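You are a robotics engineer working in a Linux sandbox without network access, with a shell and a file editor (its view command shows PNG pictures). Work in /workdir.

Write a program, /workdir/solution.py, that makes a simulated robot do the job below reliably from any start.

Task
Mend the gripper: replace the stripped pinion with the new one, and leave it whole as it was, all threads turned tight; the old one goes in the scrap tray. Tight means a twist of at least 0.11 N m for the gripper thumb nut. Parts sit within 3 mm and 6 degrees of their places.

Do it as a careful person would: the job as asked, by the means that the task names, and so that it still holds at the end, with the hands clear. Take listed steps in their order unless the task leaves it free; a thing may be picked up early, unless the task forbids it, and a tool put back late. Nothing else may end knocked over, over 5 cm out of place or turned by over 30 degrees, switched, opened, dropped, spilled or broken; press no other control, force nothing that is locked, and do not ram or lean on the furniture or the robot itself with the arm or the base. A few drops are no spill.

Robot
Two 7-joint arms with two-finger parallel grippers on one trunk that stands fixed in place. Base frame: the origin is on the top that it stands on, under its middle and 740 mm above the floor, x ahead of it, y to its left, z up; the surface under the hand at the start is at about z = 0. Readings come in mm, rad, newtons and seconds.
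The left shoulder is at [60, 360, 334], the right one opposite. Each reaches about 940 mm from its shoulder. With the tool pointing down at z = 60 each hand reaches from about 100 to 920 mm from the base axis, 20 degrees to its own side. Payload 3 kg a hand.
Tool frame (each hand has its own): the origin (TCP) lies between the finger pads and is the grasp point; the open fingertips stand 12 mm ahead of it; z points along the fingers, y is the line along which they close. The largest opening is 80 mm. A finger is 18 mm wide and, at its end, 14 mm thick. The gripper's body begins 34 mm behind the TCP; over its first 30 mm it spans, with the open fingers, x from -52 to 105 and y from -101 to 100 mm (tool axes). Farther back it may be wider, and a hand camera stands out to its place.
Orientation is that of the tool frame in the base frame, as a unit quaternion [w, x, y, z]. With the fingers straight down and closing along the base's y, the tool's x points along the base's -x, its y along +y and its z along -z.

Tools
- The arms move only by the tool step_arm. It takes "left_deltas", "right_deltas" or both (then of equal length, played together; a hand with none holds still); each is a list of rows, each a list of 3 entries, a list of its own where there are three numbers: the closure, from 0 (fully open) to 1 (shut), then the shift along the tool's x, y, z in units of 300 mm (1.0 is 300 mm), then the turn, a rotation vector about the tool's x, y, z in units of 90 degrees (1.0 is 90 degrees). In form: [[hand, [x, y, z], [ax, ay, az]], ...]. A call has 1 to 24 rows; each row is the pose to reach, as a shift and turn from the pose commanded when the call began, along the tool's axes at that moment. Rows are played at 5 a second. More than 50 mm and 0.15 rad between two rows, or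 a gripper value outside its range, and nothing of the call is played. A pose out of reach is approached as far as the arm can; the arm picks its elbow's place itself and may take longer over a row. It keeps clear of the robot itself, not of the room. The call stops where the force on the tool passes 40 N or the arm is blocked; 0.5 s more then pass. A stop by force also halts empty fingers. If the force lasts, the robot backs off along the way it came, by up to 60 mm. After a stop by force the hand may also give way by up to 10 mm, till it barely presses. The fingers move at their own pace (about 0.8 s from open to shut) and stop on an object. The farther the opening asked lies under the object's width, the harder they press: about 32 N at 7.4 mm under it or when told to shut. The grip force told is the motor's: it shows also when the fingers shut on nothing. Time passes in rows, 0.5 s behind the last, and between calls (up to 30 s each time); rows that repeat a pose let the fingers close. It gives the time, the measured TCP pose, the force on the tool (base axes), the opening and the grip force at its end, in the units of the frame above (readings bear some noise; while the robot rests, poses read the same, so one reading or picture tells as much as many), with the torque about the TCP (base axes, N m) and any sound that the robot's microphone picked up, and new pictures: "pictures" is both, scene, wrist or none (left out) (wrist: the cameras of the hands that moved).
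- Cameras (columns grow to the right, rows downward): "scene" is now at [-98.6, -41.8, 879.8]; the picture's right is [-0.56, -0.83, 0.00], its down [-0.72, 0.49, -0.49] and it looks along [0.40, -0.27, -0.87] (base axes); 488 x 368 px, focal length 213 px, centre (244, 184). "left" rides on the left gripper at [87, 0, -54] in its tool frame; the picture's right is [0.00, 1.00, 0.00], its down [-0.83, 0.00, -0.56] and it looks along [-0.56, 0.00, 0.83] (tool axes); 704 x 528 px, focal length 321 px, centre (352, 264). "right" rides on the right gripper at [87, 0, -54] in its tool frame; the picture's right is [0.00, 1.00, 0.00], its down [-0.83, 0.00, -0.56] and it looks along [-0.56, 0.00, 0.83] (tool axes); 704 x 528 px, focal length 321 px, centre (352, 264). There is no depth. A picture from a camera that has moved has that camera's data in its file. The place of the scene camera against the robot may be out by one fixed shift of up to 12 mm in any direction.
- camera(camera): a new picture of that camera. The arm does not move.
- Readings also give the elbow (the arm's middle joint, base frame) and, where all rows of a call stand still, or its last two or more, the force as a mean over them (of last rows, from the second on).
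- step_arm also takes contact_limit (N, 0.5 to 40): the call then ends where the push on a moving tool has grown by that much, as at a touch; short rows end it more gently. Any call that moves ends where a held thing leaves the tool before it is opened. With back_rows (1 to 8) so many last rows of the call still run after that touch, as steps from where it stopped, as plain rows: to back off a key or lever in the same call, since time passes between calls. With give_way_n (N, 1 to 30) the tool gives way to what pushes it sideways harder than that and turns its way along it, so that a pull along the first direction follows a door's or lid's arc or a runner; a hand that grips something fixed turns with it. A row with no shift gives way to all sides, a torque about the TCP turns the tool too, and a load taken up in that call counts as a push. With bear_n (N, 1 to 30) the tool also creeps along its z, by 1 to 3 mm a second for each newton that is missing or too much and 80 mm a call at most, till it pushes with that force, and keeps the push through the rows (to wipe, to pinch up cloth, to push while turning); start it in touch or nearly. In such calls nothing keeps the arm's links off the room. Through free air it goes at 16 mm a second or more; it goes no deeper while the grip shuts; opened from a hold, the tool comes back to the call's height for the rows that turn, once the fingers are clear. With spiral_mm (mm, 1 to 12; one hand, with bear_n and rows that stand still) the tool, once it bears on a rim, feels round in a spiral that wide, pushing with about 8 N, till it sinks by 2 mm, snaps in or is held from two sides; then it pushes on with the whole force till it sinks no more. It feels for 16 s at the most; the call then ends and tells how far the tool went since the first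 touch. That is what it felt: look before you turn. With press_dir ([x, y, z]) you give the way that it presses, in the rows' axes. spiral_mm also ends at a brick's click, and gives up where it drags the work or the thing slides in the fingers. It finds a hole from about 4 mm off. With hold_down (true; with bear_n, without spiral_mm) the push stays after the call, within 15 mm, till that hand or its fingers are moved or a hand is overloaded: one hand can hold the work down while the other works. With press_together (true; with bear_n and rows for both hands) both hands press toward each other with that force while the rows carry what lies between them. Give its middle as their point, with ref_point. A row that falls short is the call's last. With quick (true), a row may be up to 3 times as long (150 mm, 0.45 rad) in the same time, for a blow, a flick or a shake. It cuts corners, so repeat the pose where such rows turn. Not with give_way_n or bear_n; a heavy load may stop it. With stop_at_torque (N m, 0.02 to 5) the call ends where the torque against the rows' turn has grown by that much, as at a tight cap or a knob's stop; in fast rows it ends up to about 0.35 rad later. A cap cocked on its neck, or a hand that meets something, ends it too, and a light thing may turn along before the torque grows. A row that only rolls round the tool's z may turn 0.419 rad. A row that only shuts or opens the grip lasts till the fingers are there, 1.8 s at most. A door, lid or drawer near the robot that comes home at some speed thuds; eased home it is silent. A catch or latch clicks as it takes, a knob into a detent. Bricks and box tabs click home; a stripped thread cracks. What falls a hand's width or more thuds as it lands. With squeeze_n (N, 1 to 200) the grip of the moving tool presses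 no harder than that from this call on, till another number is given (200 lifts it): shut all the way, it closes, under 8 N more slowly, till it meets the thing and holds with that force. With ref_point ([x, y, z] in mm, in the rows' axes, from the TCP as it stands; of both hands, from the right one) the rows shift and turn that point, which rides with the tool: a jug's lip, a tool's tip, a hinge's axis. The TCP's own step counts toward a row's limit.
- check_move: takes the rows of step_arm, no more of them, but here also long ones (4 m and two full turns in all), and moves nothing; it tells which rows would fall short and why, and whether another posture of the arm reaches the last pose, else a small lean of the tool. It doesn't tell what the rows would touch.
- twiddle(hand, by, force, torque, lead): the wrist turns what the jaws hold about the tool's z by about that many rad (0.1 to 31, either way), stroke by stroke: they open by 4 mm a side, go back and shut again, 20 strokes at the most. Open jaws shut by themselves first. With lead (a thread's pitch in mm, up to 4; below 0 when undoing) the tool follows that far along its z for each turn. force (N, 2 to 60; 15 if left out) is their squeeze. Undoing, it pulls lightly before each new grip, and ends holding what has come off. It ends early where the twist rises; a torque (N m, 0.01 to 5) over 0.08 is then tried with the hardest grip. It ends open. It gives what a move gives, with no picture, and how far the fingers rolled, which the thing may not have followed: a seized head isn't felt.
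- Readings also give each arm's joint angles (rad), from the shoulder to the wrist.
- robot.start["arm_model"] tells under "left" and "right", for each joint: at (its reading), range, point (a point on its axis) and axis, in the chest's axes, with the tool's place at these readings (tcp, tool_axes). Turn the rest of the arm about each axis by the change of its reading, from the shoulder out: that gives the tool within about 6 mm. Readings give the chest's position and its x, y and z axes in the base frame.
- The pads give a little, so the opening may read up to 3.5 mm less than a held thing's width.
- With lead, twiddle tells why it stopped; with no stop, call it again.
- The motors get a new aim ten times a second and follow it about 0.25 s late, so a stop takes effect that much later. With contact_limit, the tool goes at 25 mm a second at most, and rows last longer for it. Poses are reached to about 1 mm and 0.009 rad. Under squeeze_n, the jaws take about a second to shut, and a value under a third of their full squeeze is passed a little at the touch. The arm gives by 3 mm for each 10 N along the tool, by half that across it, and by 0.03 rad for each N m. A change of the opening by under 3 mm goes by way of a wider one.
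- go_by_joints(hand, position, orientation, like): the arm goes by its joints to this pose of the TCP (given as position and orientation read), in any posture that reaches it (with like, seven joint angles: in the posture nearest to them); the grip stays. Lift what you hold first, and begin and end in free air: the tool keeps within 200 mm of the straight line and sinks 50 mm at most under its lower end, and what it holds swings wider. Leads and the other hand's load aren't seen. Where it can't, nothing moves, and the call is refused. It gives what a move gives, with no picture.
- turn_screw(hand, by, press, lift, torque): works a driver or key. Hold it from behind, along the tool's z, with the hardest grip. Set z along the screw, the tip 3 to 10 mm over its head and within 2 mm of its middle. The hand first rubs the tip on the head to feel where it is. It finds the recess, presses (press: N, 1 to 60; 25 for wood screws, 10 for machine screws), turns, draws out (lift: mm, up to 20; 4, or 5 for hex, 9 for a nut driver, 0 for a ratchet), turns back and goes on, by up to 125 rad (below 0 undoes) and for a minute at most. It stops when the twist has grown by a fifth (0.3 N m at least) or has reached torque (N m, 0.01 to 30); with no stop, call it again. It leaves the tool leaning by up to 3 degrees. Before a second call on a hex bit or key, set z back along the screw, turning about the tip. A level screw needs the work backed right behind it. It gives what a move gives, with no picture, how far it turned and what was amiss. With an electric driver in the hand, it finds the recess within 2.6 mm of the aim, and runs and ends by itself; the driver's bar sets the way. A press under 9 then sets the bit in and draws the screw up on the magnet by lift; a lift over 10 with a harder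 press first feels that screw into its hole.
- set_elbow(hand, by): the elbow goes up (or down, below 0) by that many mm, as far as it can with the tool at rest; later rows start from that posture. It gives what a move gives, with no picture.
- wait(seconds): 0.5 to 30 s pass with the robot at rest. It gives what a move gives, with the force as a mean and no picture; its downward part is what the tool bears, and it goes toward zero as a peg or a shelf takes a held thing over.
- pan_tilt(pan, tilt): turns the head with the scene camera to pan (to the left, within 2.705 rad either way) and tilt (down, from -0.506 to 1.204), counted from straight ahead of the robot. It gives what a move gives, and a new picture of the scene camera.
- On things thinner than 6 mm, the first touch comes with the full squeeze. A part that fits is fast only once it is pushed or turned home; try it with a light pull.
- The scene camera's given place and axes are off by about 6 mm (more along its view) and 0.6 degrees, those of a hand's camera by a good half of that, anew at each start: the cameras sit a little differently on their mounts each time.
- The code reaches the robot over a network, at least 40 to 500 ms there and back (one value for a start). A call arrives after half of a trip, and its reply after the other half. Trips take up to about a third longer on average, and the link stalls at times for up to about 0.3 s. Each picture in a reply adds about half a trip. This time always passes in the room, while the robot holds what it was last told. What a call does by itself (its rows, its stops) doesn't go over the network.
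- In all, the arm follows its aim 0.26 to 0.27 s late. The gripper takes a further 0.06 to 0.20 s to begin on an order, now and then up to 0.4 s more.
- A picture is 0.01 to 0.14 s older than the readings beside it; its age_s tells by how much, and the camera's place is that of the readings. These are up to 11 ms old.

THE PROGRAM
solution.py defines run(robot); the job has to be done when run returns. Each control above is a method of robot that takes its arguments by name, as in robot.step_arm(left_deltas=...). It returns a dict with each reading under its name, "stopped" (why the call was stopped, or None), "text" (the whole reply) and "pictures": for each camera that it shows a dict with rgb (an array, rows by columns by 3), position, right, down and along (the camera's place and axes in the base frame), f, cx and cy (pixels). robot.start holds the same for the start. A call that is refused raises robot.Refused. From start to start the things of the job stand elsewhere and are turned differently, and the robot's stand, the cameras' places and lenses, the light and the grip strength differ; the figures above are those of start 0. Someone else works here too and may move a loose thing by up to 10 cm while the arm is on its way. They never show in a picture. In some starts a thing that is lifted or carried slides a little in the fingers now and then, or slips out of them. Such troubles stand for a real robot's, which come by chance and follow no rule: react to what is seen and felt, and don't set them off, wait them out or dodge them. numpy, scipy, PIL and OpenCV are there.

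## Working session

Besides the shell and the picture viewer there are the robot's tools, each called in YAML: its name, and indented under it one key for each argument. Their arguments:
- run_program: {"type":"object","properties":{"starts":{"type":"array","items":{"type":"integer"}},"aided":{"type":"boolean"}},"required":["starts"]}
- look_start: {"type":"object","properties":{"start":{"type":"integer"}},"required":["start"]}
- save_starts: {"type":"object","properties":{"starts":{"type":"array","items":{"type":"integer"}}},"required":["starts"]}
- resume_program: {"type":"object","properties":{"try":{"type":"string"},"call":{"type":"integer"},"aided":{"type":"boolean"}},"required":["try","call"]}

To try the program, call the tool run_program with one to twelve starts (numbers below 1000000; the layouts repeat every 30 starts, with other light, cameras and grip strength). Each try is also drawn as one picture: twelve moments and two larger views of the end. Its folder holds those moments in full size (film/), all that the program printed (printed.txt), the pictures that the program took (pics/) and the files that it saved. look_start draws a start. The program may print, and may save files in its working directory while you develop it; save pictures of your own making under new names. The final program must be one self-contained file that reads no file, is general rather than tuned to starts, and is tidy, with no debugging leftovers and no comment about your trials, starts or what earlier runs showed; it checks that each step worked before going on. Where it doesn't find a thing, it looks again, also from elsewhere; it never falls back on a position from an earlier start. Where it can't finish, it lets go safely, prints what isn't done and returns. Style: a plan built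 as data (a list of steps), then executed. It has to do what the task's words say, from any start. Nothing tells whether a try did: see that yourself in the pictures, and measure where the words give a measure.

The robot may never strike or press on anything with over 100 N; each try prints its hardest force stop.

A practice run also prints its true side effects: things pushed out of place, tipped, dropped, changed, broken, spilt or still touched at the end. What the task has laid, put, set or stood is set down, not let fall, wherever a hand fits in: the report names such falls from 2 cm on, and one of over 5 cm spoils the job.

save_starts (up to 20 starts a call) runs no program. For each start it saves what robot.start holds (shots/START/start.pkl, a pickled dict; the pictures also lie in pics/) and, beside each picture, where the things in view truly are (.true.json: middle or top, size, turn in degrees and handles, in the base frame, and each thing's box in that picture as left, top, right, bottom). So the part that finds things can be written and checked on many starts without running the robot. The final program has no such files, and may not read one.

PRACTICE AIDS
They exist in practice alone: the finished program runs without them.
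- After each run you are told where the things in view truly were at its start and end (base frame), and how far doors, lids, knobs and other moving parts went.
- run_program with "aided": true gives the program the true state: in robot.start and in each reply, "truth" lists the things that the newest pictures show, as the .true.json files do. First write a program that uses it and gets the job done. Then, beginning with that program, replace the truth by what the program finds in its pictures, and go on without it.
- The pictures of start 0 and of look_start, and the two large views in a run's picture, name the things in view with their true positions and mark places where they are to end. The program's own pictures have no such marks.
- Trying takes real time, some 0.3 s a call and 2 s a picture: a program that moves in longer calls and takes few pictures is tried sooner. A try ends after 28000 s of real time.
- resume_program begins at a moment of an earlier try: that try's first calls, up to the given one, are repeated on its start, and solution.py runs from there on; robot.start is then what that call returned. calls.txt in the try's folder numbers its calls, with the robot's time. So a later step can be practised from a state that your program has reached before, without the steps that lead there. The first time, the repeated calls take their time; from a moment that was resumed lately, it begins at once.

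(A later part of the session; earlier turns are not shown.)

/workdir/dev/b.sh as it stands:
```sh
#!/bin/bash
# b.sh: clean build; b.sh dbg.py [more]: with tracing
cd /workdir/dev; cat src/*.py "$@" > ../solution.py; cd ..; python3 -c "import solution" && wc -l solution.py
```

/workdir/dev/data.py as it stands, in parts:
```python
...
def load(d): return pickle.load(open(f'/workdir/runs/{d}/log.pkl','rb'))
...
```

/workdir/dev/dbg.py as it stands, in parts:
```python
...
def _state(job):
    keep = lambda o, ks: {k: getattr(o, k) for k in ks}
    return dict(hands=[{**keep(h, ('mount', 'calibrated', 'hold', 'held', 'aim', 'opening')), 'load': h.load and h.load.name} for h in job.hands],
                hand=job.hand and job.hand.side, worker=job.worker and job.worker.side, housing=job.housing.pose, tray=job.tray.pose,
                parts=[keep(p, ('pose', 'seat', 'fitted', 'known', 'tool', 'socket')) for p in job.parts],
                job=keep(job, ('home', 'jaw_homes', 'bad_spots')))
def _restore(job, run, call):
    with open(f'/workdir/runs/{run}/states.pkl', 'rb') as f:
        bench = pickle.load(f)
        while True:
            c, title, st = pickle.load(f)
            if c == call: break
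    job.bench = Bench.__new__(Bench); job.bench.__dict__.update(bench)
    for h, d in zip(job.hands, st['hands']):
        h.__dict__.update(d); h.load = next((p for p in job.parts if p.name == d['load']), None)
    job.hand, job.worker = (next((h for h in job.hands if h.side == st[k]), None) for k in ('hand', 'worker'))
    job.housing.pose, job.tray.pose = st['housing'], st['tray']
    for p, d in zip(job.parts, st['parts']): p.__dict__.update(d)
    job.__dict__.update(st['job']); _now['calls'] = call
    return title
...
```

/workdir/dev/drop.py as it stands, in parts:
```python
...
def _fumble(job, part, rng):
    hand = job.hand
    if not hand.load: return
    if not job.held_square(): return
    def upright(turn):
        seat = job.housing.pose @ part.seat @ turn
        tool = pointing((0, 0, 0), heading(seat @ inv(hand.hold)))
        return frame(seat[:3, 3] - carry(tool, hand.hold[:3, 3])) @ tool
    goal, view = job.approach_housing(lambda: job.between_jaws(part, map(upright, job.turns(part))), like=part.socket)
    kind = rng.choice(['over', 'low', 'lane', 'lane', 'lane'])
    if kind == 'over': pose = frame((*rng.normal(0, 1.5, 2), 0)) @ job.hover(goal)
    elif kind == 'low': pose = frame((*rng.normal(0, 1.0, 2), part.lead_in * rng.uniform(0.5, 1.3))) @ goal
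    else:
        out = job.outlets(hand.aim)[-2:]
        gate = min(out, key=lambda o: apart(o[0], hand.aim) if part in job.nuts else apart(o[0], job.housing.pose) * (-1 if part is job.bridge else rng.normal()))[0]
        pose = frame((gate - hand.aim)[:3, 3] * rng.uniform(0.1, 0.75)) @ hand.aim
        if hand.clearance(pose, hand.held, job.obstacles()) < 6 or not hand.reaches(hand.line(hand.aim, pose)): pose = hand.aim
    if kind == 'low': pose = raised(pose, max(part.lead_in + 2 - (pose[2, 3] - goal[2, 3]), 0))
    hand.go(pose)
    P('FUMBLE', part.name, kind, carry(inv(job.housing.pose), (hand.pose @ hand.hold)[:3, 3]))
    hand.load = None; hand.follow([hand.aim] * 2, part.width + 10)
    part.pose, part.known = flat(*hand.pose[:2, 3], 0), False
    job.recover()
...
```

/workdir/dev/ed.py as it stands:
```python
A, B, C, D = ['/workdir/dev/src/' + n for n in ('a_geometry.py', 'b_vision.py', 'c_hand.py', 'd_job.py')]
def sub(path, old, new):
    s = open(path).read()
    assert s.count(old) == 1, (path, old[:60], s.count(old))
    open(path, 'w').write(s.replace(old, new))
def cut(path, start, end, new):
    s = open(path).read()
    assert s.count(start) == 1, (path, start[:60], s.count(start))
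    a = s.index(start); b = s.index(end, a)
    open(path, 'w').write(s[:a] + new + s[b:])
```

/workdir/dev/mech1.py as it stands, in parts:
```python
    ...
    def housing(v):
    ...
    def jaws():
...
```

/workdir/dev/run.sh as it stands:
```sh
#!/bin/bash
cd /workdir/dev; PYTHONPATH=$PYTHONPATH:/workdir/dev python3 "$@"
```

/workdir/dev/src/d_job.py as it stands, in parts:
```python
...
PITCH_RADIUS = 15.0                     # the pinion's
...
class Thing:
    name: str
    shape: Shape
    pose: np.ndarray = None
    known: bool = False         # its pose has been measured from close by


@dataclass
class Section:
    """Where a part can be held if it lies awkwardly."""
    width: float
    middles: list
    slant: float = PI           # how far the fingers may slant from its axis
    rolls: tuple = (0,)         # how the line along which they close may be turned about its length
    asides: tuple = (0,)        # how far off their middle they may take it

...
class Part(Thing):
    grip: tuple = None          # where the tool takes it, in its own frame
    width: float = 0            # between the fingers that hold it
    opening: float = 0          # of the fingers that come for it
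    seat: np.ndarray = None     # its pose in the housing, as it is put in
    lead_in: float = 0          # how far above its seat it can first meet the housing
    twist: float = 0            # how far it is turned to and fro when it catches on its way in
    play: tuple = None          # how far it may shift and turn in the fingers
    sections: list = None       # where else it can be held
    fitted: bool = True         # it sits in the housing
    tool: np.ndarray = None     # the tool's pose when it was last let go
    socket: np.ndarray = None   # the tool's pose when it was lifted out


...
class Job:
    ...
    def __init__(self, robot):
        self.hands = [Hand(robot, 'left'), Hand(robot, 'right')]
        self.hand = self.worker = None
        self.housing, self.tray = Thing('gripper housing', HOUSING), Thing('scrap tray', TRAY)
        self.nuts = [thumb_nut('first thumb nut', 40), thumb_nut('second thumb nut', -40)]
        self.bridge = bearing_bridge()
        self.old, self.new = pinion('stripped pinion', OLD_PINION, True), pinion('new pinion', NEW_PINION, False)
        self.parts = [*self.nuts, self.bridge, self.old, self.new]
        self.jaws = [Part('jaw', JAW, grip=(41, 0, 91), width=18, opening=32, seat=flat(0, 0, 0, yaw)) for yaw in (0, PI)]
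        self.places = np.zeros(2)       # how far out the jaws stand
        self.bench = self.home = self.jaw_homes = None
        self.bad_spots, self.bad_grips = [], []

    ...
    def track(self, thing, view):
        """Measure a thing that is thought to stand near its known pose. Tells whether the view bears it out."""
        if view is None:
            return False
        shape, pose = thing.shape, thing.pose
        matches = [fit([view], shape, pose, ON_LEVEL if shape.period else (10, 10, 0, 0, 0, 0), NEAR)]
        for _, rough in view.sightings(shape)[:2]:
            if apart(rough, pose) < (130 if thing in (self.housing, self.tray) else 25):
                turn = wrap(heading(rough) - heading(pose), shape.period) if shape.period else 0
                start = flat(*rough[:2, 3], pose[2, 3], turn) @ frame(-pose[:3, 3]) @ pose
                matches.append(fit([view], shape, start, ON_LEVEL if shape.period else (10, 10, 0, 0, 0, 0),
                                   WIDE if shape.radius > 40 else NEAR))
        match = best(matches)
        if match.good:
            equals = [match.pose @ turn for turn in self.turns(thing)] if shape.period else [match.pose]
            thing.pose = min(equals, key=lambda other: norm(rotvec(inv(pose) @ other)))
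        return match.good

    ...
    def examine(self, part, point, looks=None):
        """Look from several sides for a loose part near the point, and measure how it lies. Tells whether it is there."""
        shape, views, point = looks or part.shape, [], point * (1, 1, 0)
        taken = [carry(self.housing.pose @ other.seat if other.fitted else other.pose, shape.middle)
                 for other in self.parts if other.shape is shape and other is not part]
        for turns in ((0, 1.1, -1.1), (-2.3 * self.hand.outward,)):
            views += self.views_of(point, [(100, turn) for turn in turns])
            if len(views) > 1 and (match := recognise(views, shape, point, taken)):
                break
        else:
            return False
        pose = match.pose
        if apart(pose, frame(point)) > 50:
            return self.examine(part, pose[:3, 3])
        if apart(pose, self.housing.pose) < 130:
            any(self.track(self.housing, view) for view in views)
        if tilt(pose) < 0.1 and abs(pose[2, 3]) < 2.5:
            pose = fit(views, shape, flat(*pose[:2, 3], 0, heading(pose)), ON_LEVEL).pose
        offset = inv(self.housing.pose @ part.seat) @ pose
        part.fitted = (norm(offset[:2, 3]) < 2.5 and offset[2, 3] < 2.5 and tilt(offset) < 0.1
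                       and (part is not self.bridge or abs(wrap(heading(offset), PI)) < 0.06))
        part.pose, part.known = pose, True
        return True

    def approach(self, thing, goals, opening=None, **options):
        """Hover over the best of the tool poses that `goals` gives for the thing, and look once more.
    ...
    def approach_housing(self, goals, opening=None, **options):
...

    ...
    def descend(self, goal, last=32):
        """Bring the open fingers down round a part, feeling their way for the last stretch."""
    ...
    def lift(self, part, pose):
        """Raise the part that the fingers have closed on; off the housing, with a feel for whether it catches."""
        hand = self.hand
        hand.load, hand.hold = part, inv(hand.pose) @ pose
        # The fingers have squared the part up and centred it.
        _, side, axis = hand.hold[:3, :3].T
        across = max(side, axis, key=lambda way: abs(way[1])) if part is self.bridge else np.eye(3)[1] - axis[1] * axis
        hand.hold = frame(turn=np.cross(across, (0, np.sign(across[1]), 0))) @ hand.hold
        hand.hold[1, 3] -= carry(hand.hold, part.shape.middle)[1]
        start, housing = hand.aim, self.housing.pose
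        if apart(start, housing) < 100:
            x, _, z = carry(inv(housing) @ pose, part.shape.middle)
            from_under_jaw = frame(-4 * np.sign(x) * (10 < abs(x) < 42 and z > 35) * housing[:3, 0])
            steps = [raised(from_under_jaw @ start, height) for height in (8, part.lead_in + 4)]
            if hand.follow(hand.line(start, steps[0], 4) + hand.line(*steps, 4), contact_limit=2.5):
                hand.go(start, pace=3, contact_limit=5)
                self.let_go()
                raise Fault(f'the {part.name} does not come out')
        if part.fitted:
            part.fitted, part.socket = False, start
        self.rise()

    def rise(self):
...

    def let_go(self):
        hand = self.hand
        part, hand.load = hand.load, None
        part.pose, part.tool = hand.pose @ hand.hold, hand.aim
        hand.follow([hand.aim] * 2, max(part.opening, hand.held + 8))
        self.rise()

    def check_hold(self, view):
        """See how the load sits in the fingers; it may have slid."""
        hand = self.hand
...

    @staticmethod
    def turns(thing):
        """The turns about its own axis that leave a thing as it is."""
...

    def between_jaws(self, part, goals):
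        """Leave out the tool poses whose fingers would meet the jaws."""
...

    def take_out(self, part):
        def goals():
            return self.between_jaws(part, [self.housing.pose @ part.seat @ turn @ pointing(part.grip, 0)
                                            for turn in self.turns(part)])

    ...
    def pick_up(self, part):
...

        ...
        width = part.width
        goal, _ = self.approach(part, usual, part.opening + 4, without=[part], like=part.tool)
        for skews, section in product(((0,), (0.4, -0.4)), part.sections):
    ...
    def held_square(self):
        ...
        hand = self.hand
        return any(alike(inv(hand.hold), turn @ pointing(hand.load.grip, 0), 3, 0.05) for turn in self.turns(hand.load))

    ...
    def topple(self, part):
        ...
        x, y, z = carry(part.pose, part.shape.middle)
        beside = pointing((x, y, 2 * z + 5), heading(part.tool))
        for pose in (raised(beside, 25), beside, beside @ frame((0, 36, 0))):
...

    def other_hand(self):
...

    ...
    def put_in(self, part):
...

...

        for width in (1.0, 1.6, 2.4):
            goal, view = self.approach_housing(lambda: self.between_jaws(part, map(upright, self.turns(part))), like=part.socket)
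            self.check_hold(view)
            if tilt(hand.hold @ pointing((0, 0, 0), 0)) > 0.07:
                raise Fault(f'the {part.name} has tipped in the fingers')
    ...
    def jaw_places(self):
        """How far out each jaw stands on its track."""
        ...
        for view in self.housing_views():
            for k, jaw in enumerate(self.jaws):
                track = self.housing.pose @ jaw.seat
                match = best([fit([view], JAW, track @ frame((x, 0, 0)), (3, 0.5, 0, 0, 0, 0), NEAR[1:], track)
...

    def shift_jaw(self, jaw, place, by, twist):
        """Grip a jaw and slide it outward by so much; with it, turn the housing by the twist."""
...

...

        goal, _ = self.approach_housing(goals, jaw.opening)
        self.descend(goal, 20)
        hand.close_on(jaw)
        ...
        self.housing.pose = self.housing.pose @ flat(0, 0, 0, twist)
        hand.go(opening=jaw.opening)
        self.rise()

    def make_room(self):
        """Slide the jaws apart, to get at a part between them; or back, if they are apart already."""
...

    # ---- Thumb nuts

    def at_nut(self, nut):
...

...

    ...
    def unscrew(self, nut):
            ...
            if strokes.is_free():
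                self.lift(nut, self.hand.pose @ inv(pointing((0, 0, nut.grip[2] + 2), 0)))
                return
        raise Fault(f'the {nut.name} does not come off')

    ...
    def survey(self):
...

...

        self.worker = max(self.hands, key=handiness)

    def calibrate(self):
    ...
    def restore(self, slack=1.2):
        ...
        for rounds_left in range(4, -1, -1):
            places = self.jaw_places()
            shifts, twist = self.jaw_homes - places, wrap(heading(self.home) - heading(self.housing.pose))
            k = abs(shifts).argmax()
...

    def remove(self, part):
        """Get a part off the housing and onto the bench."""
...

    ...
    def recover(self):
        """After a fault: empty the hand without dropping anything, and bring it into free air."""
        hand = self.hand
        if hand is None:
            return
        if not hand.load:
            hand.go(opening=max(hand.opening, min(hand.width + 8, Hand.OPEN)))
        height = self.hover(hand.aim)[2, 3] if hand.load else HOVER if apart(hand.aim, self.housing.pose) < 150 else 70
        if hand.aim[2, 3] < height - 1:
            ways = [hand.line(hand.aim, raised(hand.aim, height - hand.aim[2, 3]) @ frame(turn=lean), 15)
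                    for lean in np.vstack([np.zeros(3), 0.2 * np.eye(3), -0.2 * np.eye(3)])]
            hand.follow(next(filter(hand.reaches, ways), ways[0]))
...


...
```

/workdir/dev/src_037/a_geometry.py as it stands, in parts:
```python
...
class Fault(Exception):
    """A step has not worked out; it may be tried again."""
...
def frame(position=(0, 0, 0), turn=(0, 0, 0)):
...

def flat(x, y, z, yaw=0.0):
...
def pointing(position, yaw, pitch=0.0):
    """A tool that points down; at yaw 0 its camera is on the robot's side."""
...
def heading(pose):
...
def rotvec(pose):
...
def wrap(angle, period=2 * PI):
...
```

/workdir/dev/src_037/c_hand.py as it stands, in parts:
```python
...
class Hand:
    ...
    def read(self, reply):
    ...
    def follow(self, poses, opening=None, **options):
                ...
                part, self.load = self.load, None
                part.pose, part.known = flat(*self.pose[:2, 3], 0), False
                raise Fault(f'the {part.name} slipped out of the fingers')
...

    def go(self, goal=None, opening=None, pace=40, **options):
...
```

run_program:
  starts: [1200,1201,1202,1203,1204,1205,1206,1207,1208,1209]

```text
start 1200: the program ran to its end; ended at 1077 s after 857 calls; force stops 0; side effects: none; picture: runs/037_start1200/film.png
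truly, at the start (base frame, mm): gripper housing middle [319.0, -293.0, 33.0], turned -58.0 degrees; gripper jaw middle [319.0, -309.0, 65.0], turned -58.0 degrees; gripper jaw middle [319.0, -277.0, 65.0], turned 122.0 degrees; pinion middle [313.0, -39.0, 12.0], turned 91.0 degrees; bearing bridge middle [319.0, -293.0, 51.0], turned -58.0 degrees; gripper thumb nut middle [353.0, -272.0, 63.0], turned -58.0 degrees; stripped pinion middle [319.0, -293.0, 48.0], turned -58.0 degrees; grip scrap tray top [344.0, -510.0, 4.0], turned -80.0 degrees; gripper leaflet middle [579.0, -127.0, 133.0], turned -93.0 degrees; scrap tray middle [344.0, -510.0, 12.0], turned -80.0 degrees; pinion board middle [384.0, 56.0, 7.0], turned -117.0 degrees
truly, at the end (base frame, mm): gripper housing middle [322.0, -302.0, 33.0], turned -55.0 degrees; gripper jaw middle [322.0, -317.0, 65.0], turned -55.0 degrees; gripper jaw middle [320.0, -287.0, 65.0], turned 124.0 degrees; pinion middle [322.0, -302.0, 48.0], turned 63.0 degrees; bearing bridge middle [322.0, -302.0, 51.0], turned -55.0 degrees; gripper thumb nut middle [289.0, -325.0, 63.0], turned 12.0 degrees; gripper thumb nut middle [354.0, -280.0, 63.0], turned 62.0 degrees; stripped pinion middle [343.0, -509.0, 16.0], turned -50.0 degrees; grip scrap tray top [344.0, -510.0, 4.0], turned -80.0 degrees
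The gripper is mended, and the stripped pinion is in the scrap tray.

start 1201: the program ran to its end; ended at 1583 s after 928 calls; force stops 0; side effects: none; picture: runs/037_start1201/film.png
truly, at the start (base frame, mm): gripper housing middle [302.0, -53.0, 33.0], turned -117.0 degrees; gripper jaw middle [288.0, -62.0, 65.0], turned -117.0 degrees; gripper jaw middle [315.0, -45.0, 65.0], turned 63.0 degrees; pinion middle [140.0, -175.0, 12.0], turned 50.0 degrees; bearing bridge middle [302.0, -53.0, 51.0], turned -117.0 degrees; grip scrap tray top [262.0, -230.0, 4.0], turned -164.0 degrees; gripper leaflet middle [493.0, -269.0, 133.0], turned -90.0 degrees; scrap tray middle [262.0, -230.0, 12.0], turned -164.0 degrees; pinion board middle [290.0, 132.0, 7.0], turned -110.0 degrees
truly, at the end (base frame, mm): gripper housing middle [303.0, -48.0, 33.0], turned -121.0 degrees; gripper jaw middle [289.0, -55.0, 65.0], turned -121.0 degrees; gripper jaw middle [317.0, -40.0, 65.0], turned 59.0 degrees; pinion middle [303.0, -48.0, 48.0], turned 59.0 degrees; bearing bridge middle [303.0, -48.0, 51.0], turned -121.0 degrees; gripper thumb nut middle [268.0, -27.0, 63.0], turned 41.0 degrees; gripper thumb nut middle [337.0, -68.0, 63.0], turned 43.0 degrees; stripped pinion middle [244.0, -236.0, 16.0], turned -108.0 degrees; grip scrap tray top [262.0, -230.0, 4.0], turned -164.0 degrees
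The gripper is mended, and the stripped pinion is in the scrap tray.

start 1202: the program ran to its end; ended at 1116 s after 876 calls; force stops 0; side effects: none; picture: runs/037_start1202/film.png
truly, at the start (base frame, mm): gripper housing middle [309.0, -117.0, 33.0], turned -106.0 degrees; gripper jaw middle [297.0, -128.0, 65.0], turned -106.0 degrees; gripper jaw middle [320.0, -107.0, 65.0], turned 74.0 degrees; pinion middle [324.0, 54.0, 12.0], turned 74.0 degrees; bearing bridge middle [309.0, -117.0, 51.0], turned -106.0 degrees; gripper thumb nut middle [270.0, -106.0, 63.0], turned -106.0 degrees; gripper thumb nut middle [347.0, -128.0, 63.0], turned -106.0 degrees; grip scrap tray top [146.0, -136.0, 4.0], turned -8.0 degrees; gripper leaflet middle [553.0, -140.0, 133.0], turned -92.0 degrees; pinion board middle [344.0, 151.0, 7.0], turned -100.0 degrees
truly, at the end (base frame, mm): gripper housing middle [312.0, -119.0, 33.0], turned -106.0 degrees; gripper jaw middle [301.0, -129.0, 65.0], turned -106.0 degrees; gripper jaw middle [323.0, -108.0, 65.0], turned 74.0 degrees; pinion middle [312.0, -119.0, 48.0], turned 73.0 degrees; bearing bridge middle [312.0, -119.0, 51.0], turned -106.0 degrees; gripper thumb nut middle [274.0, -108.0, 63.0], turned 87.0 degrees; gripper thumb nut middle [350.0, -130.0, 63.0], turned 87.0 degrees; stripped pinion middle [129.0, -136.0, 16.0], turned -98.0 degrees; grip scrap tray top [146.0, -136.0, 4.0], turned -8.0 degrees; pinion board middle [344.0, 151.0, 7.0], turned -100.0 degrees
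The gripper is mended, and the stripped pinion is in the scrap tray.

start 1203: the program ran to its end; ended at 1226 s after 935 calls; force stops 0; side effects: none; picture: runs/037_start1203/film.png
truly, at the start (base frame, mm): gripper housing middle [317.0, 46.0, 33.0], turned -77.0 degrees; gripper jaw middle [312.0, 31.0, 65.0], turned -77.0 degrees; gripper jaw middle [322.0, 61.0, 65.0], turned 103.0 degrees; pinion middle [313.0, 392.0, 12.0], turned 135.0 degrees; bearing bridge middle [317.0, 46.0, 51.0], turned -77.0 degrees; grip scrap tray top [389.0, -225.0, 4.0], turned -95.0 degrees; gripper leaflet middle [591.0, 64.0, 133.0], turned -83.0 degrees; scrap tray middle [389.0, -225.0, 12.0], turned -95.0 degrees; pinion board middle [370.0, 282.0, 7.0], turned -94.0 degrees
truly, at the end (base frame, mm): gripper housing middle [314.0, 45.0, 33.0], turned -79.0 degrees; gripper jaw middle [309.0, 31.0, 65.0], turned -79.0 degrees; gripper jaw middle [320.0, 60.0, 65.0], turned 101.0 degrees; pinion middle [315.0, 45.0, 48.0], turned 41.0 degrees; bearing bridge middle [315.0, 46.0, 51.0], turned -79.0 degrees; gripper thumb nut middle [275.0, 38.0, 63.0], turned 84.0 degrees; gripper thumb nut middle [354.0, 53.0, 63.0], turned 96.0 degrees; stripped pinion middle [391.0, -207.0, 16.0], turned -74.0 degrees; grip scrap tray top [389.0, -225.0, 4.0], turned -95.0 degrees; scrap tray middle [389.0, -225.0, 12.0], turned -95.0 degrees
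The gripper is mended, and the stripped pinion is in the scrap tray.

start 1204: the program ran to its end; ended at 1570 s after 1258 calls; force stops 0; side effects: none; picture: runs/037_start1204/film.png
truly, at the start (base frame, mm): gripper housing middle [209.0, -229.0, 33.0], turned -95.0 degrees; gripper jaw middle [200.0, -242.0, 65.0], turned -95.0 degrees; gripper jaw middle [218.0, -216.0, 65.0], turned 85.0 degrees; pinion middle [258.0, -16.0, 12.0], turned 122.0 degrees; bearing bridge middle [209.0, -229.0, 51.0], turned -95.0 degrees; grip scrap tray top [286.0, -404.0, 4.0], turned -62.0 degrees; gripper leaflet middle [527.0, -102.0, 133.0], turned -88.0 degrees; scrap tray middle [286.0, -404.0, 12.0], turned -62.0 degrees; pinion board middle [321.0, 88.0, 7.0], turned -82.0 degrees
truly, at the end (base frame, mm): gripper housing middle [196.0, -240.0, 33.0], turned -95.0 degrees; gripper jaw middle [186.0, -251.0, 65.0], turned -95.0 degrees; gripper jaw middle [205.0, -227.0, 65.0], turned 85.0 degrees; pinion middle [196.0, -240.0, 48.0], turned 21.0 degrees; bearing bridge middle [196.0, -240.0, 51.0], turned 85.0 degrees; gripper thumb nut middle [156.0, -237.0, 63.0], turned 55.0 degrees; gripper thumb nut middle [235.0, -244.0, 63.0], turned 68.0 degrees; stripped pinion middle [276.0, -388.0, 16.0], turned -94.0 degrees; grip scrap tray top [286.0, -404.0, 4.0], turned -62.0 degrees; gripper leaflet middle [527.0, -102.0, 133.0], turned -88.0 degrees; scrap tray middle [286.0, -404.0, 12.0], turned -62.0 degrees
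Could not take off the bearing bridge: the bearing bridge slipped out of the fingers
Could not put on the bearing bridge: the bearing bridge slipped out of the fingers
Could not leave the jaws as they were: the hand cannot reach into the housing
Could not leave the jaws as they were: the jaws are not to be made out
Could not leave the jaws as they were: the jaws are not to be made out
Could not leave the jaws as they were: the jaws are not to be made out
Could not leave the jaws as they were: the jaws are not to be made out
Could not leave the jaws as they were: the jaws are not to be made out
Could not leave the jaws as they were: the jaws are not to be made out
Not done: leave the jaws as they were; check the mended gripper; take the hands away

start 1205: the program ran to its end; ended at 1102 s after 941 calls; force stops 0; side effects: none; picture: runs/037_start1205/film.png
truly, at the start (base frame, mm): gripper housing middle [281.0, 36.0, 33.0], turned -87.0 degrees; gripper jaw middle [274.0, 22.0, 65.0], turned -87.0 degrees; gripper jaw middle [288.0, 50.0, 65.0], turned 93.0 degrees; pinion middle [451.0, 9.0, 12.0], turned 89.0 degrees; bearing bridge middle [281.0, 36.0, 51.0], turned -87.0 degrees; gripper thumb nut middle [241.0, 34.0, 63.0], turned -87.0 degrees; gripper thumb nut middle [321.0, 38.0, 63.0], turned -87.0 degrees; grip scrap tray top [295.0, -174.0, 4.0], turned -60.0 degrees; gripper leaflet middle [599.0, 38.0, 133.0], turned -92.0 degrees; scrap tray middle [295.0, -174.0, 12.0], turned -60.0 degrees; pinion board middle [407.0, 287.0, 7.0], turned -103.0 degrees
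truly, at the end (base frame, mm): gripper housing middle [274.0, 52.0, 33.0], turned -87.0 degrees; gripper jaw middle [267.0, 38.0, 65.0], turned -87.0 degrees; gripper jaw middle [281.0, 65.0, 65.0], turned 93.0 degrees; pinion middle [274.0, 52.0, 48.0], turned 152.0 degrees; bearing bridge middle [275.0, 52.0, 51.0], turned -86.0 degrees; gripper thumb nut middle [234.0, 49.0, 63.0], turned 60.0 degrees; gripper thumb nut middle [314.0, 54.0, 63.0], turned 75.0 degrees; stripped pinion middle [295.0, -176.0, 16.0], turned -97.0 degrees; grip scrap tray top [295.0, -174.0, 4.0], turned -60.0 degrees; scrap tray middle [295.0, -174.0, 12.0], turned -60.0 degrees
The gripper is mended, and the stripped pinion is in the scrap tray.

start 1206: the program ran to its end; ended at 1085 s after 863 calls; force stops 0; side effects: none; picture: runs/037_start1206/film.png
truly, at the start (base frame, mm): gripper housing middle [248.0, 20.0, 33.0], turned -105.0 degrees; gripper jaw middle [237.0, 9.0, 65.0], turned -105.0 degrees; gripper jaw middle [260.0, 31.0, 65.0], turned 75.0 degrees; pinion middle [374.0, 96.0, 12.0], turned -120.0 degrees; bearing bridge middle [248.0, 20.0, 51.0], turned -105.0 degrees; grip scrap tray top [331.0, -148.0, 4.0], turned 80.0 degrees; gripper leaflet middle [605.0, -72.0, 133.0], turned -82.0 degrees; pinion board middle [363.0, 233.0, 7.0], turned -75.0 degrees; scrap tray middle [331.0, -148.0, 12.0], turned 80.0 degrees
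truly, at the end (base frame, mm): gripper housing middle [245.0, 25.0, 33.0], turned -101.0 degrees; gripper jaw middle [235.0, 12.0, 65.0], turned -101.0 degrees; gripper jaw middle [255.0, 36.0, 65.0], turned 79.0 degrees; pinion middle [245.0, 24.0, 48.0], turned -43.0 degrees; bearing bridge middle [246.0, 24.0, 51.0], turned -101.0 degrees; gripper thumb nut middle [206.0, 32.0, 63.0], turned 77.0 degrees; gripper thumb nut middle [284.0, 17.0, 63.0], turned 71.0 degrees; stripped pinion middle [328.0, -163.0, 16.0], turned -100.0 degrees; grip scrap tray top [331.0, -148.0, 4.0], turned 80.0 degrees; gripper leaflet middle [605.0, -72.0, 133.0], turned -82.0 degrees; scrap tray middle [331.0, -148.0, 12.0], turned 80.0 degrees
Could not put in the new pinion: the new pinion slipped out of the fingers
The gripper is mended, and the stripped pinion is in the scrap tray.

start 1207: the program ran to its end; ended at 1294 s after 845 calls; force stops 0; side effects: none; picture: runs/037_start1207/film.png
truly, at the start (base frame, mm): gripper housing middle [337.0, 62.0, 33.0], turned -112.0 degrees; gripper jaw middle [325.0, 52.0, 65.0], turned -112.0 degrees; gripper jaw middle [350.0, 71.0, 65.0], turned 68.0 degrees; pinion middle [147.0, 83.0, 12.0], turned -45.0 degrees; bearing bridge middle [337.0, 62.0, 51.0], turned -112.0 degrees; grip scrap tray top [255.0, -108.0, 4.0], turned -30.0 degrees; gripper leaflet middle [555.0, 12.0, 133.0], turned -89.0 degrees; pinion board middle [301.0, 231.0, 7.0], turned -115.0 degrees
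truly, at the end (base frame, mm): gripper housing middle [344.0, 55.0, 33.0], turned -111.0 degrees; gripper jaw middle [332.0, 46.0, 65.0], turned -111.0 degrees; gripper jaw middle [356.0, 65.0, 65.0], turned 68.0 degrees; pinion middle [344.0, 56.0, 48.0], turned -82.0 degrees; bearing bridge middle [344.0, 55.0, 51.0], turned -112.0 degrees; gripper thumb nut middle [307.0, 70.0, 63.0], turned 77.0 degrees; gripper thumb nut middle [381.0, 41.0, 63.0], turned 52.0 degrees; stripped pinion middle [239.0, -98.0, 16.0], turned -91.0 degrees; grip scrap tray top [255.0, -108.0, 4.0], turned -30.0 degrees
The gripper is mended, and the stripped pinion is in the scrap tray.

start 1208: the program ran to its end; ended at 1105 s after 834 calls; force stops 0; side effects: none; picture: runs/037_start1208/film.png
truly, at the start (base frame, mm): gripper housing middle [333.0, -118.0, 33.0], turned -81.0 degrees; gripper jaw middle [327.0, -133.0, 65.0], turned -81.0 degrees; gripper jaw middle [338.0, -104.0, 65.0], turned 99.0 degrees; pinion middle [278.0, 67.0, 20.0], turned 168.0 degrees; bearing bridge middle [333.0, -118.0, 51.0], turned -81.0 degrees; gripper thumb nut middle [293.0, -125.0, 63.0], turned -81.0 degrees; gripper thumb nut middle [372.0, -112.0, 63.0], turned -81.0 degrees; grip scrap tray top [255.0, -387.0, 4.0], turned -68.0 degrees; gripper leaflet middle [540.0, -232.0, 133.0], turned -91.0 degrees; scrap tray middle [255.0, -387.0, 12.0], turned -68.0 degrees; pinion board middle [313.0, 97.0, 7.0], turned -100.0 degrees
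truly, at the end (base frame, mm): gripper housing middle [333.0, -121.0, 33.0], turned -83.0 degrees; gripper jaw middle [327.0, -135.0, 65.0], turned -84.0 degrees; gripper jaw middle [339.0, -106.0, 65.0], turned 97.0 degrees; pinion middle [333.0, -120.0, 48.0], turned -145.0 degrees; bearing bridge middle [333.0, -120.0, 51.0], turned -83.0 degrees; gripper thumb nut middle [293.0, -126.0, 63.0], turned 75.0 degrees; gripper thumb nut middle [372.0, -115.0, 63.0], turned 49.0 degrees; stripped pinion middle [248.0, -371.0, 16.0], turned -68.0 degrees; grip scrap tray top [255.0, -387.0, 4.0], turned -68.0 degrees
Could not put the stripped pinion in the scrap tray: a pose was out of reach
The gripper is mended, and the stripped pinion is in the scrap tray.

start 1209: the program ran to its end; ended at 1084 s after 898 calls; force stops 0; side effects: none; picture: runs/037_start1209/film.png
truly, at the start (base frame, mm): gripper housing middle [285.0, 74.0, 33.0], turned -132.0 degrees; gripper jaw middle [270.0, 70.0, 65.0], turned -132.0 degrees; gripper jaw middle [300.0, 79.0, 65.0], turned 48.0 degrees; pinion middle [471.0, 136.0, 12.0], turned -60.0 degrees; bearing bridge middle [285.0, 74.0, 51.0], turned -132.0 degrees; gripper thumb nut middle [256.0, 101.0, 63.0], turned -132.0 degrees; gripper thumb nut middle [315.0, 48.0, 63.0], turned -132.0 degrees; grip scrap tray top [326.0, -187.0, 4.0], turned -99.0 degrees; gripper leaflet middle [616.0, 54.0, 133.0], turned -87.0 degrees; pinion board middle [400.0, 300.0, 7.0], turned -97.0 degrees; scrap tray middle [326.0, -187.0, 12.0], turned -99.0 degrees
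truly, at the end (base frame, mm): gripper housing middle [291.0, 92.0, 33.0], turned -132.0 degrees; gripper jaw middle [275.0, 87.0, 65.0], turned -132.0 degrees; gripper jaw middle [305.0, 96.0, 65.0], turned 48.0 degrees; pinion middle [291.0, 92.0, 48.0], turned -45.0 degrees; bearing bridge middle [290.0, 91.0, 51.0], turned 48.0 degrees; gripper thumb nut middle [261.0, 119.0, 63.0], turned 16.0 degrees; gripper thumb nut middle [320.0, 65.0, 63.0], turned 26.0 degrees; stripped pinion middle [329.0, -168.0, 16.0], turned -139.0 degrees; grip scrap tray top [326.0, -187.0, 4.0], turned -99.0 degrees; scrap tray middle [326.0, -187.0, 12.0], turned -99.0 degrees
Could not take off the bearing bridge: the bearing bridge slipped out of the fingers
The gripper is mended, and the stripped pinion is in the scrap tray.
```

View /workdir/runs/037_start1204/film.png

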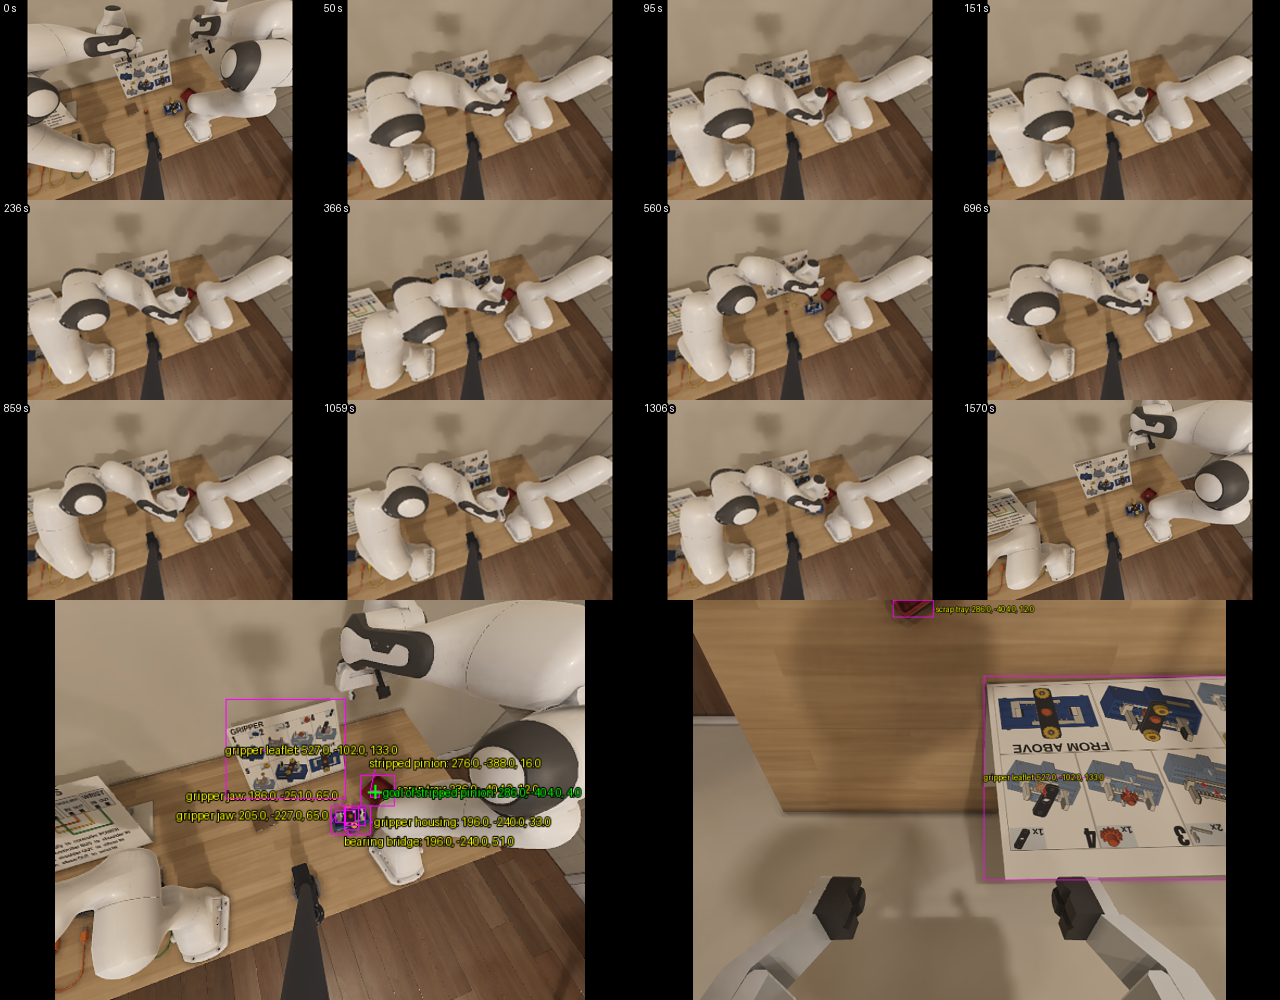

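```bash
cd /workdir/runs; ls 037_start1204 037_start1204/pics | tail -30; tail -150 037_start1204/calls.txt | awk '{printf "%s ", $1":"substr($4,1,5)}'
```

```text
638_left.json
638_left.png
641_left.json
641_left.png
644_left.json
644_left.png
649_left.json
649_left.png
667_left.json
667_left.png
679_left.json
679_left.png
684_left.json
684_left.png
701_left.json
701_left.png
713_left.json
713_left.png
909_left.json
909_left.png
925_left.json
925_left.png
928_left.json
928_left.png
931_left.json
931_left.png
935_left.json
935_left.png
948_left.json
948_left.png
1109:check 1110:check 1111:step_ 1112:step_ 1113:step_ 1114:step_ 1115:step_ 1116:step_ 1117:step_ 1118:step_ 1119:step_ 1120:step_ 1121:step_ 1122:step_ 1123:step_ 1124:step_ 1125:step_ 1126:check 1127:check 1128:step_ 1129:step_ 1130:check 1131:check 1132:step_ 1133:step_ 1134:check 1135:check 1136:step_ 1137:step_ 1138:check 1139:check 1140:step_ 1141:step_ 1142:step_ 1143:step_ 1144:step_ 1145:step_ 1146:step_ 1147:step_ 1148:step_ 1149:step_ 1150:step_ 1151:step_ 1152:step_ 1153:step_ 1154:step_ 1155:step_ 1156:step_ 1157:step_ 1158:step_ 1159:step_ 1160:step_ 1161:step_ 1162:check 1163:check 1164:step_ 1165:step_ 1166:check 1167:check 1168:step_ 1169:step_ 1170:step_ 1171:step_ 1172:step_ 1173:step_ 1174:step_ 1175:step_ 1176:step_ 1177:step_ 1178:step_ 1179:step_ 1180:step_ 1181:step_ 1182:step_ 1183:step_ 1184:step_ 1185:step_ 1186:step_ 1187:check 1188:check 1189:step_ 1190:step_ 1191:check 1192:check 1193:step_ 1194:step_ 1195:check 1196:check 1197:step_ 1198:step_ 1199:check 1200:check 1201:check 1202:check 1203:step_ 1204:check 1205:check 1206:check 1207:check 1208:check 1209:check 1210:check 1211:go_by 1212:check 1213:step_ 1214:go_by 1215:step_ 1216:step_ 1217:step_ 1218:step_ 1219:check 1220:step_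 1221:step_ 1222:step_ 1223:check 1224:step_ 1225:step_ 1226:check 1227:step_ 1228:step_ 1229:check 1230:step_ 1231:step_ 1232:check 1233:step_ 1234:step_ 1235:step_ 1236:check 1237:step_ 1238:go_by 1239:step_ 1240:check 1241:step_ 1242:go_by 1243:step_ 1244:check 1245:step_ 1246:go_by 1247:step_ 1248:check 1249:step_ 1250:go_by 1251:step_ 1252:check 1253:step_ 1254:go_by 1255:step_ 1256:check 1257:step_ 1258:go_by 
```

```bash
cd /workdir/dev; cat > e40.py <<'E'
from ed import *
# one memory of how a part was taken out
sub(D, """    tool: np.ndarray = None     # the tool's pose when it was last let go
    socket: np.ndarray = None   # the tool's pose when it was lifted out
""", """    handle: np.ndarray = None   # the tool's pose in its frame when it was lifted out

    def as_before(self, pose):
        \"\"\"The tool's pose that holds it, at this pose, the way it was lifted out.\"\"\"
        return None if self.handle is None else pose @ self.handle
""")
sub(D, "            part.fitted, part.socket = False, start\n", "            part.fitted, part.handle = False, inv(hand.hold)\n")
sub(D, "        part.pose, part.tool = hand.pose @ hand.hold, hand.aim\n", "        part.pose = hand.pose @ hand.hold\n")
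sub(D, "without=[part], like=part.tool)", "without=[part], like=part.as_before(part.pose))")
sub(D, """            goal, view = self.approach_housing(lambda: self.between_jaws(part, map(upright, self.turns(part))), like=part.socket)
""", """            goal, view = self.approach_housing(lambda: self.between_jaws(part, map(upright, self.turns(part))),
                                               like=part.as_before(self.housing.pose @ part.seat))
""")
sub(D, "heading(part.tool))", "heading(self.hand.aim))")
sub(C, "part.pose, part.known = flat(*self.pose[:2, 3], 0), False", "part.pose, part.known = flat(*self.pose[:2, 3], 0, heading(self.pose @ self.hold)), False")
sub(D, """            equals = [match.pose @ turn for turn in self.turns(thing)] if shape.period else [match.pose]
            thing.pose = min(equals, key=lambda other: norm(rotvec(inv(pose) @ other)))
""", """            thing.move_to(match.pose)
""")
sub(D, """    known: bool = False         # its pose has been measured from close by
""", """    known: bool = False         # its pose has been measured from close by

    def turns(self):
        \"\"\"The turns about its own axis that leave it as it is.\"\"\"
        return [flat(0, 0, 0, yaw) for yaw in np.arange(0, 6.28, self.shape.period or PI / 12)]

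    def move_to(self, pose):
        \"\"\"Of the poses that look like this one, take the one nearest to its last.\"\"\"
        equals = [pose @ turn for turn in self.turns()]
        self.pose = min(equals, key=lambda other: norm(rotvec(inv(self.pose) @ other)))
""")
cut(D, "    @staticmethod\n    def turns(thing):", "    def between_jaws", "")
s = open(D).read()
s = s.replace("self.turns(part)", "part.turns()").replace("self.turns(hand.load)", "hand.load.turns()")
open(D, 'w').write(s)
sub(D, "        part.pose, part.known = pose, True\n", "        part.move_to(pose)\n        part.known = True\n")

# jaws
cut(D, "    def shift_jaw(self", "        self.descend(goal, 20)", '''    def shift_jaw(self, k, by, twist=0.0):
        """Slide a jaw outward by so much; with it, turn the housing by the twist. Tells whether the hand reaches it."""
        hand, jaw = self.hand, self.jaws[k]

        def goals():
            return [self.housing.pose @ jaw.seat @ frame((self.places[k], 0, 0)) @ pointing(jaw.grip, yaw, pitch)
                    for yaw in (0, PI) for pitch in (0, 0.2, -0.2)]

        goal, _ = self.approach(self.housing, goals, jaw.opening, without=[self.housing])
        if goal is None:
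            return False
''')
sub(D, """        hand.go(opening=jaw.opening)
        self.rise()
""", """        hand.go(opening=jaw.opening)
        self.rise()
        return True
""")
cut(D, "        for k, jaw in enumerate(self.jaws):\n            if abs(aim", "\n    # ---- Thumb nuts", '''        for k in (0, 1):
            if abs(aim - self.places[k]) > 3 and self.shift_jaw(k, aim - self.places[k]):
                self.jaw_places()
''')
cut(D, "            places = self.jaw_places()\n", "    def remove(self, part):", '''            shifts = self.jaw_homes - self.jaw_places()
            twist = wrap(heading(self.home) - heading(self.housing.pose))
            if abs(shifts).max() < slack + (not rounds_left) and abs(twist) < (0.2 if rounds_left else 0.4):
                self.new.seat = flat(0, 0, self.new.seat[2, 3], self.places.mean() / PITCH_RADIUS)
                return
            twist = np.clip(twist, -0.4, 0.4) * (abs(twist) > 0.1)
            for k in np.argsort(-abs(shifts)):
                if not rounds_left or self.shift_jaw(k, shifts[k], twist):
                    break
        self.worker = self.other_hand()
        raise Fault('the jaws do not come to their places')

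''')
# the hand that stands in gives the work back when it fails
sub(D, "        self.hand = self.worker = None\n", "        self.hand = self.worker = self.handiest = None\n")
sub(D, "        self.worker = max(self.hands, key=handiness)\n", "        self.worker = self.handiest = max(self.hands, key=handiness)\n")
sub(D, """        \"\"\"After a fault: empty the hand without dropping anything, and bring it into free air.\"\"\"
        hand = self.hand
        if hand is None:
            return
""", """        \"\"\"After a fault: empty the hand without dropping anything, and bring it into free air.

        A hand that has stood in for the handier one gives the work back.
        \"\"\"
        hand = self.hand
        if hand is None:
            return
        if hand is self.worker:
            self.worker = self.handiest
""")
E
./run.sh e40.py; grep -n "turns(" src/d_job.py | cut -c1-150; sed -i "s/'known', 'tool', 'socket'))/'known', 'handle'))/; s/('home', 'jaw_homes', 'bad_spots')/('home', 'jaw_homes', 'bad_spots', 'places')/; s/^    job.housing.pose, job.tray.pose = st\['housing'\], st\['tray'\]/&; job.handiest = job.worker/" dbg.py; sed -i 's/job.turns(part)/part.turns()/g; s/like=part.socket/like=part.as_before(job.housing.pose @ part.seat)/' drop.py; ./b.sh dbg.py
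```

```text
20:    def turns(self):
26:        equals = [pose @ turn for turn in self.turns()]
415:                                            for turn in part.turns()])
427:                           for turn in part.turns() for pitch in (0, 0.25, -0.25) if tilt(part.pose) < 0.1)
431:                     for turn, roll, skew in product(part.turns(), section.rolls, skews)
462:        return any(alike(inv(hand.hold), turn @ pointing(hand.load.grip, 0), 3, 0.05) for turn in hand.load.turns())
565:            goal, view = self.approach_housing(lambda: self.between_jaws(part, map(upright, part.turns())),
570:            goal = min(map(upright, part.turns()), key=lambda tool: norm(rotvec(inv(goal) @ tool)))
1784 solution.py
```

```bash
cd /workdir/dev; cat > e41.py <<'E'
from ed import *
sub(D, """                self.lift(nut, self.hand.pose @ inv(pointing((0, 0, nut.grip[2] + 2), 0)))
""", """                tool = self.hand.pose
                self.lift(nut, tool @ inv(pointing((0, 0, nut.grip[2] + 2), heading(tool) - heading(self.housing.pose))))
""")
E
./run.sh e41.py; ./b.sh dbg.py
```

```text
1785 solution.py
```

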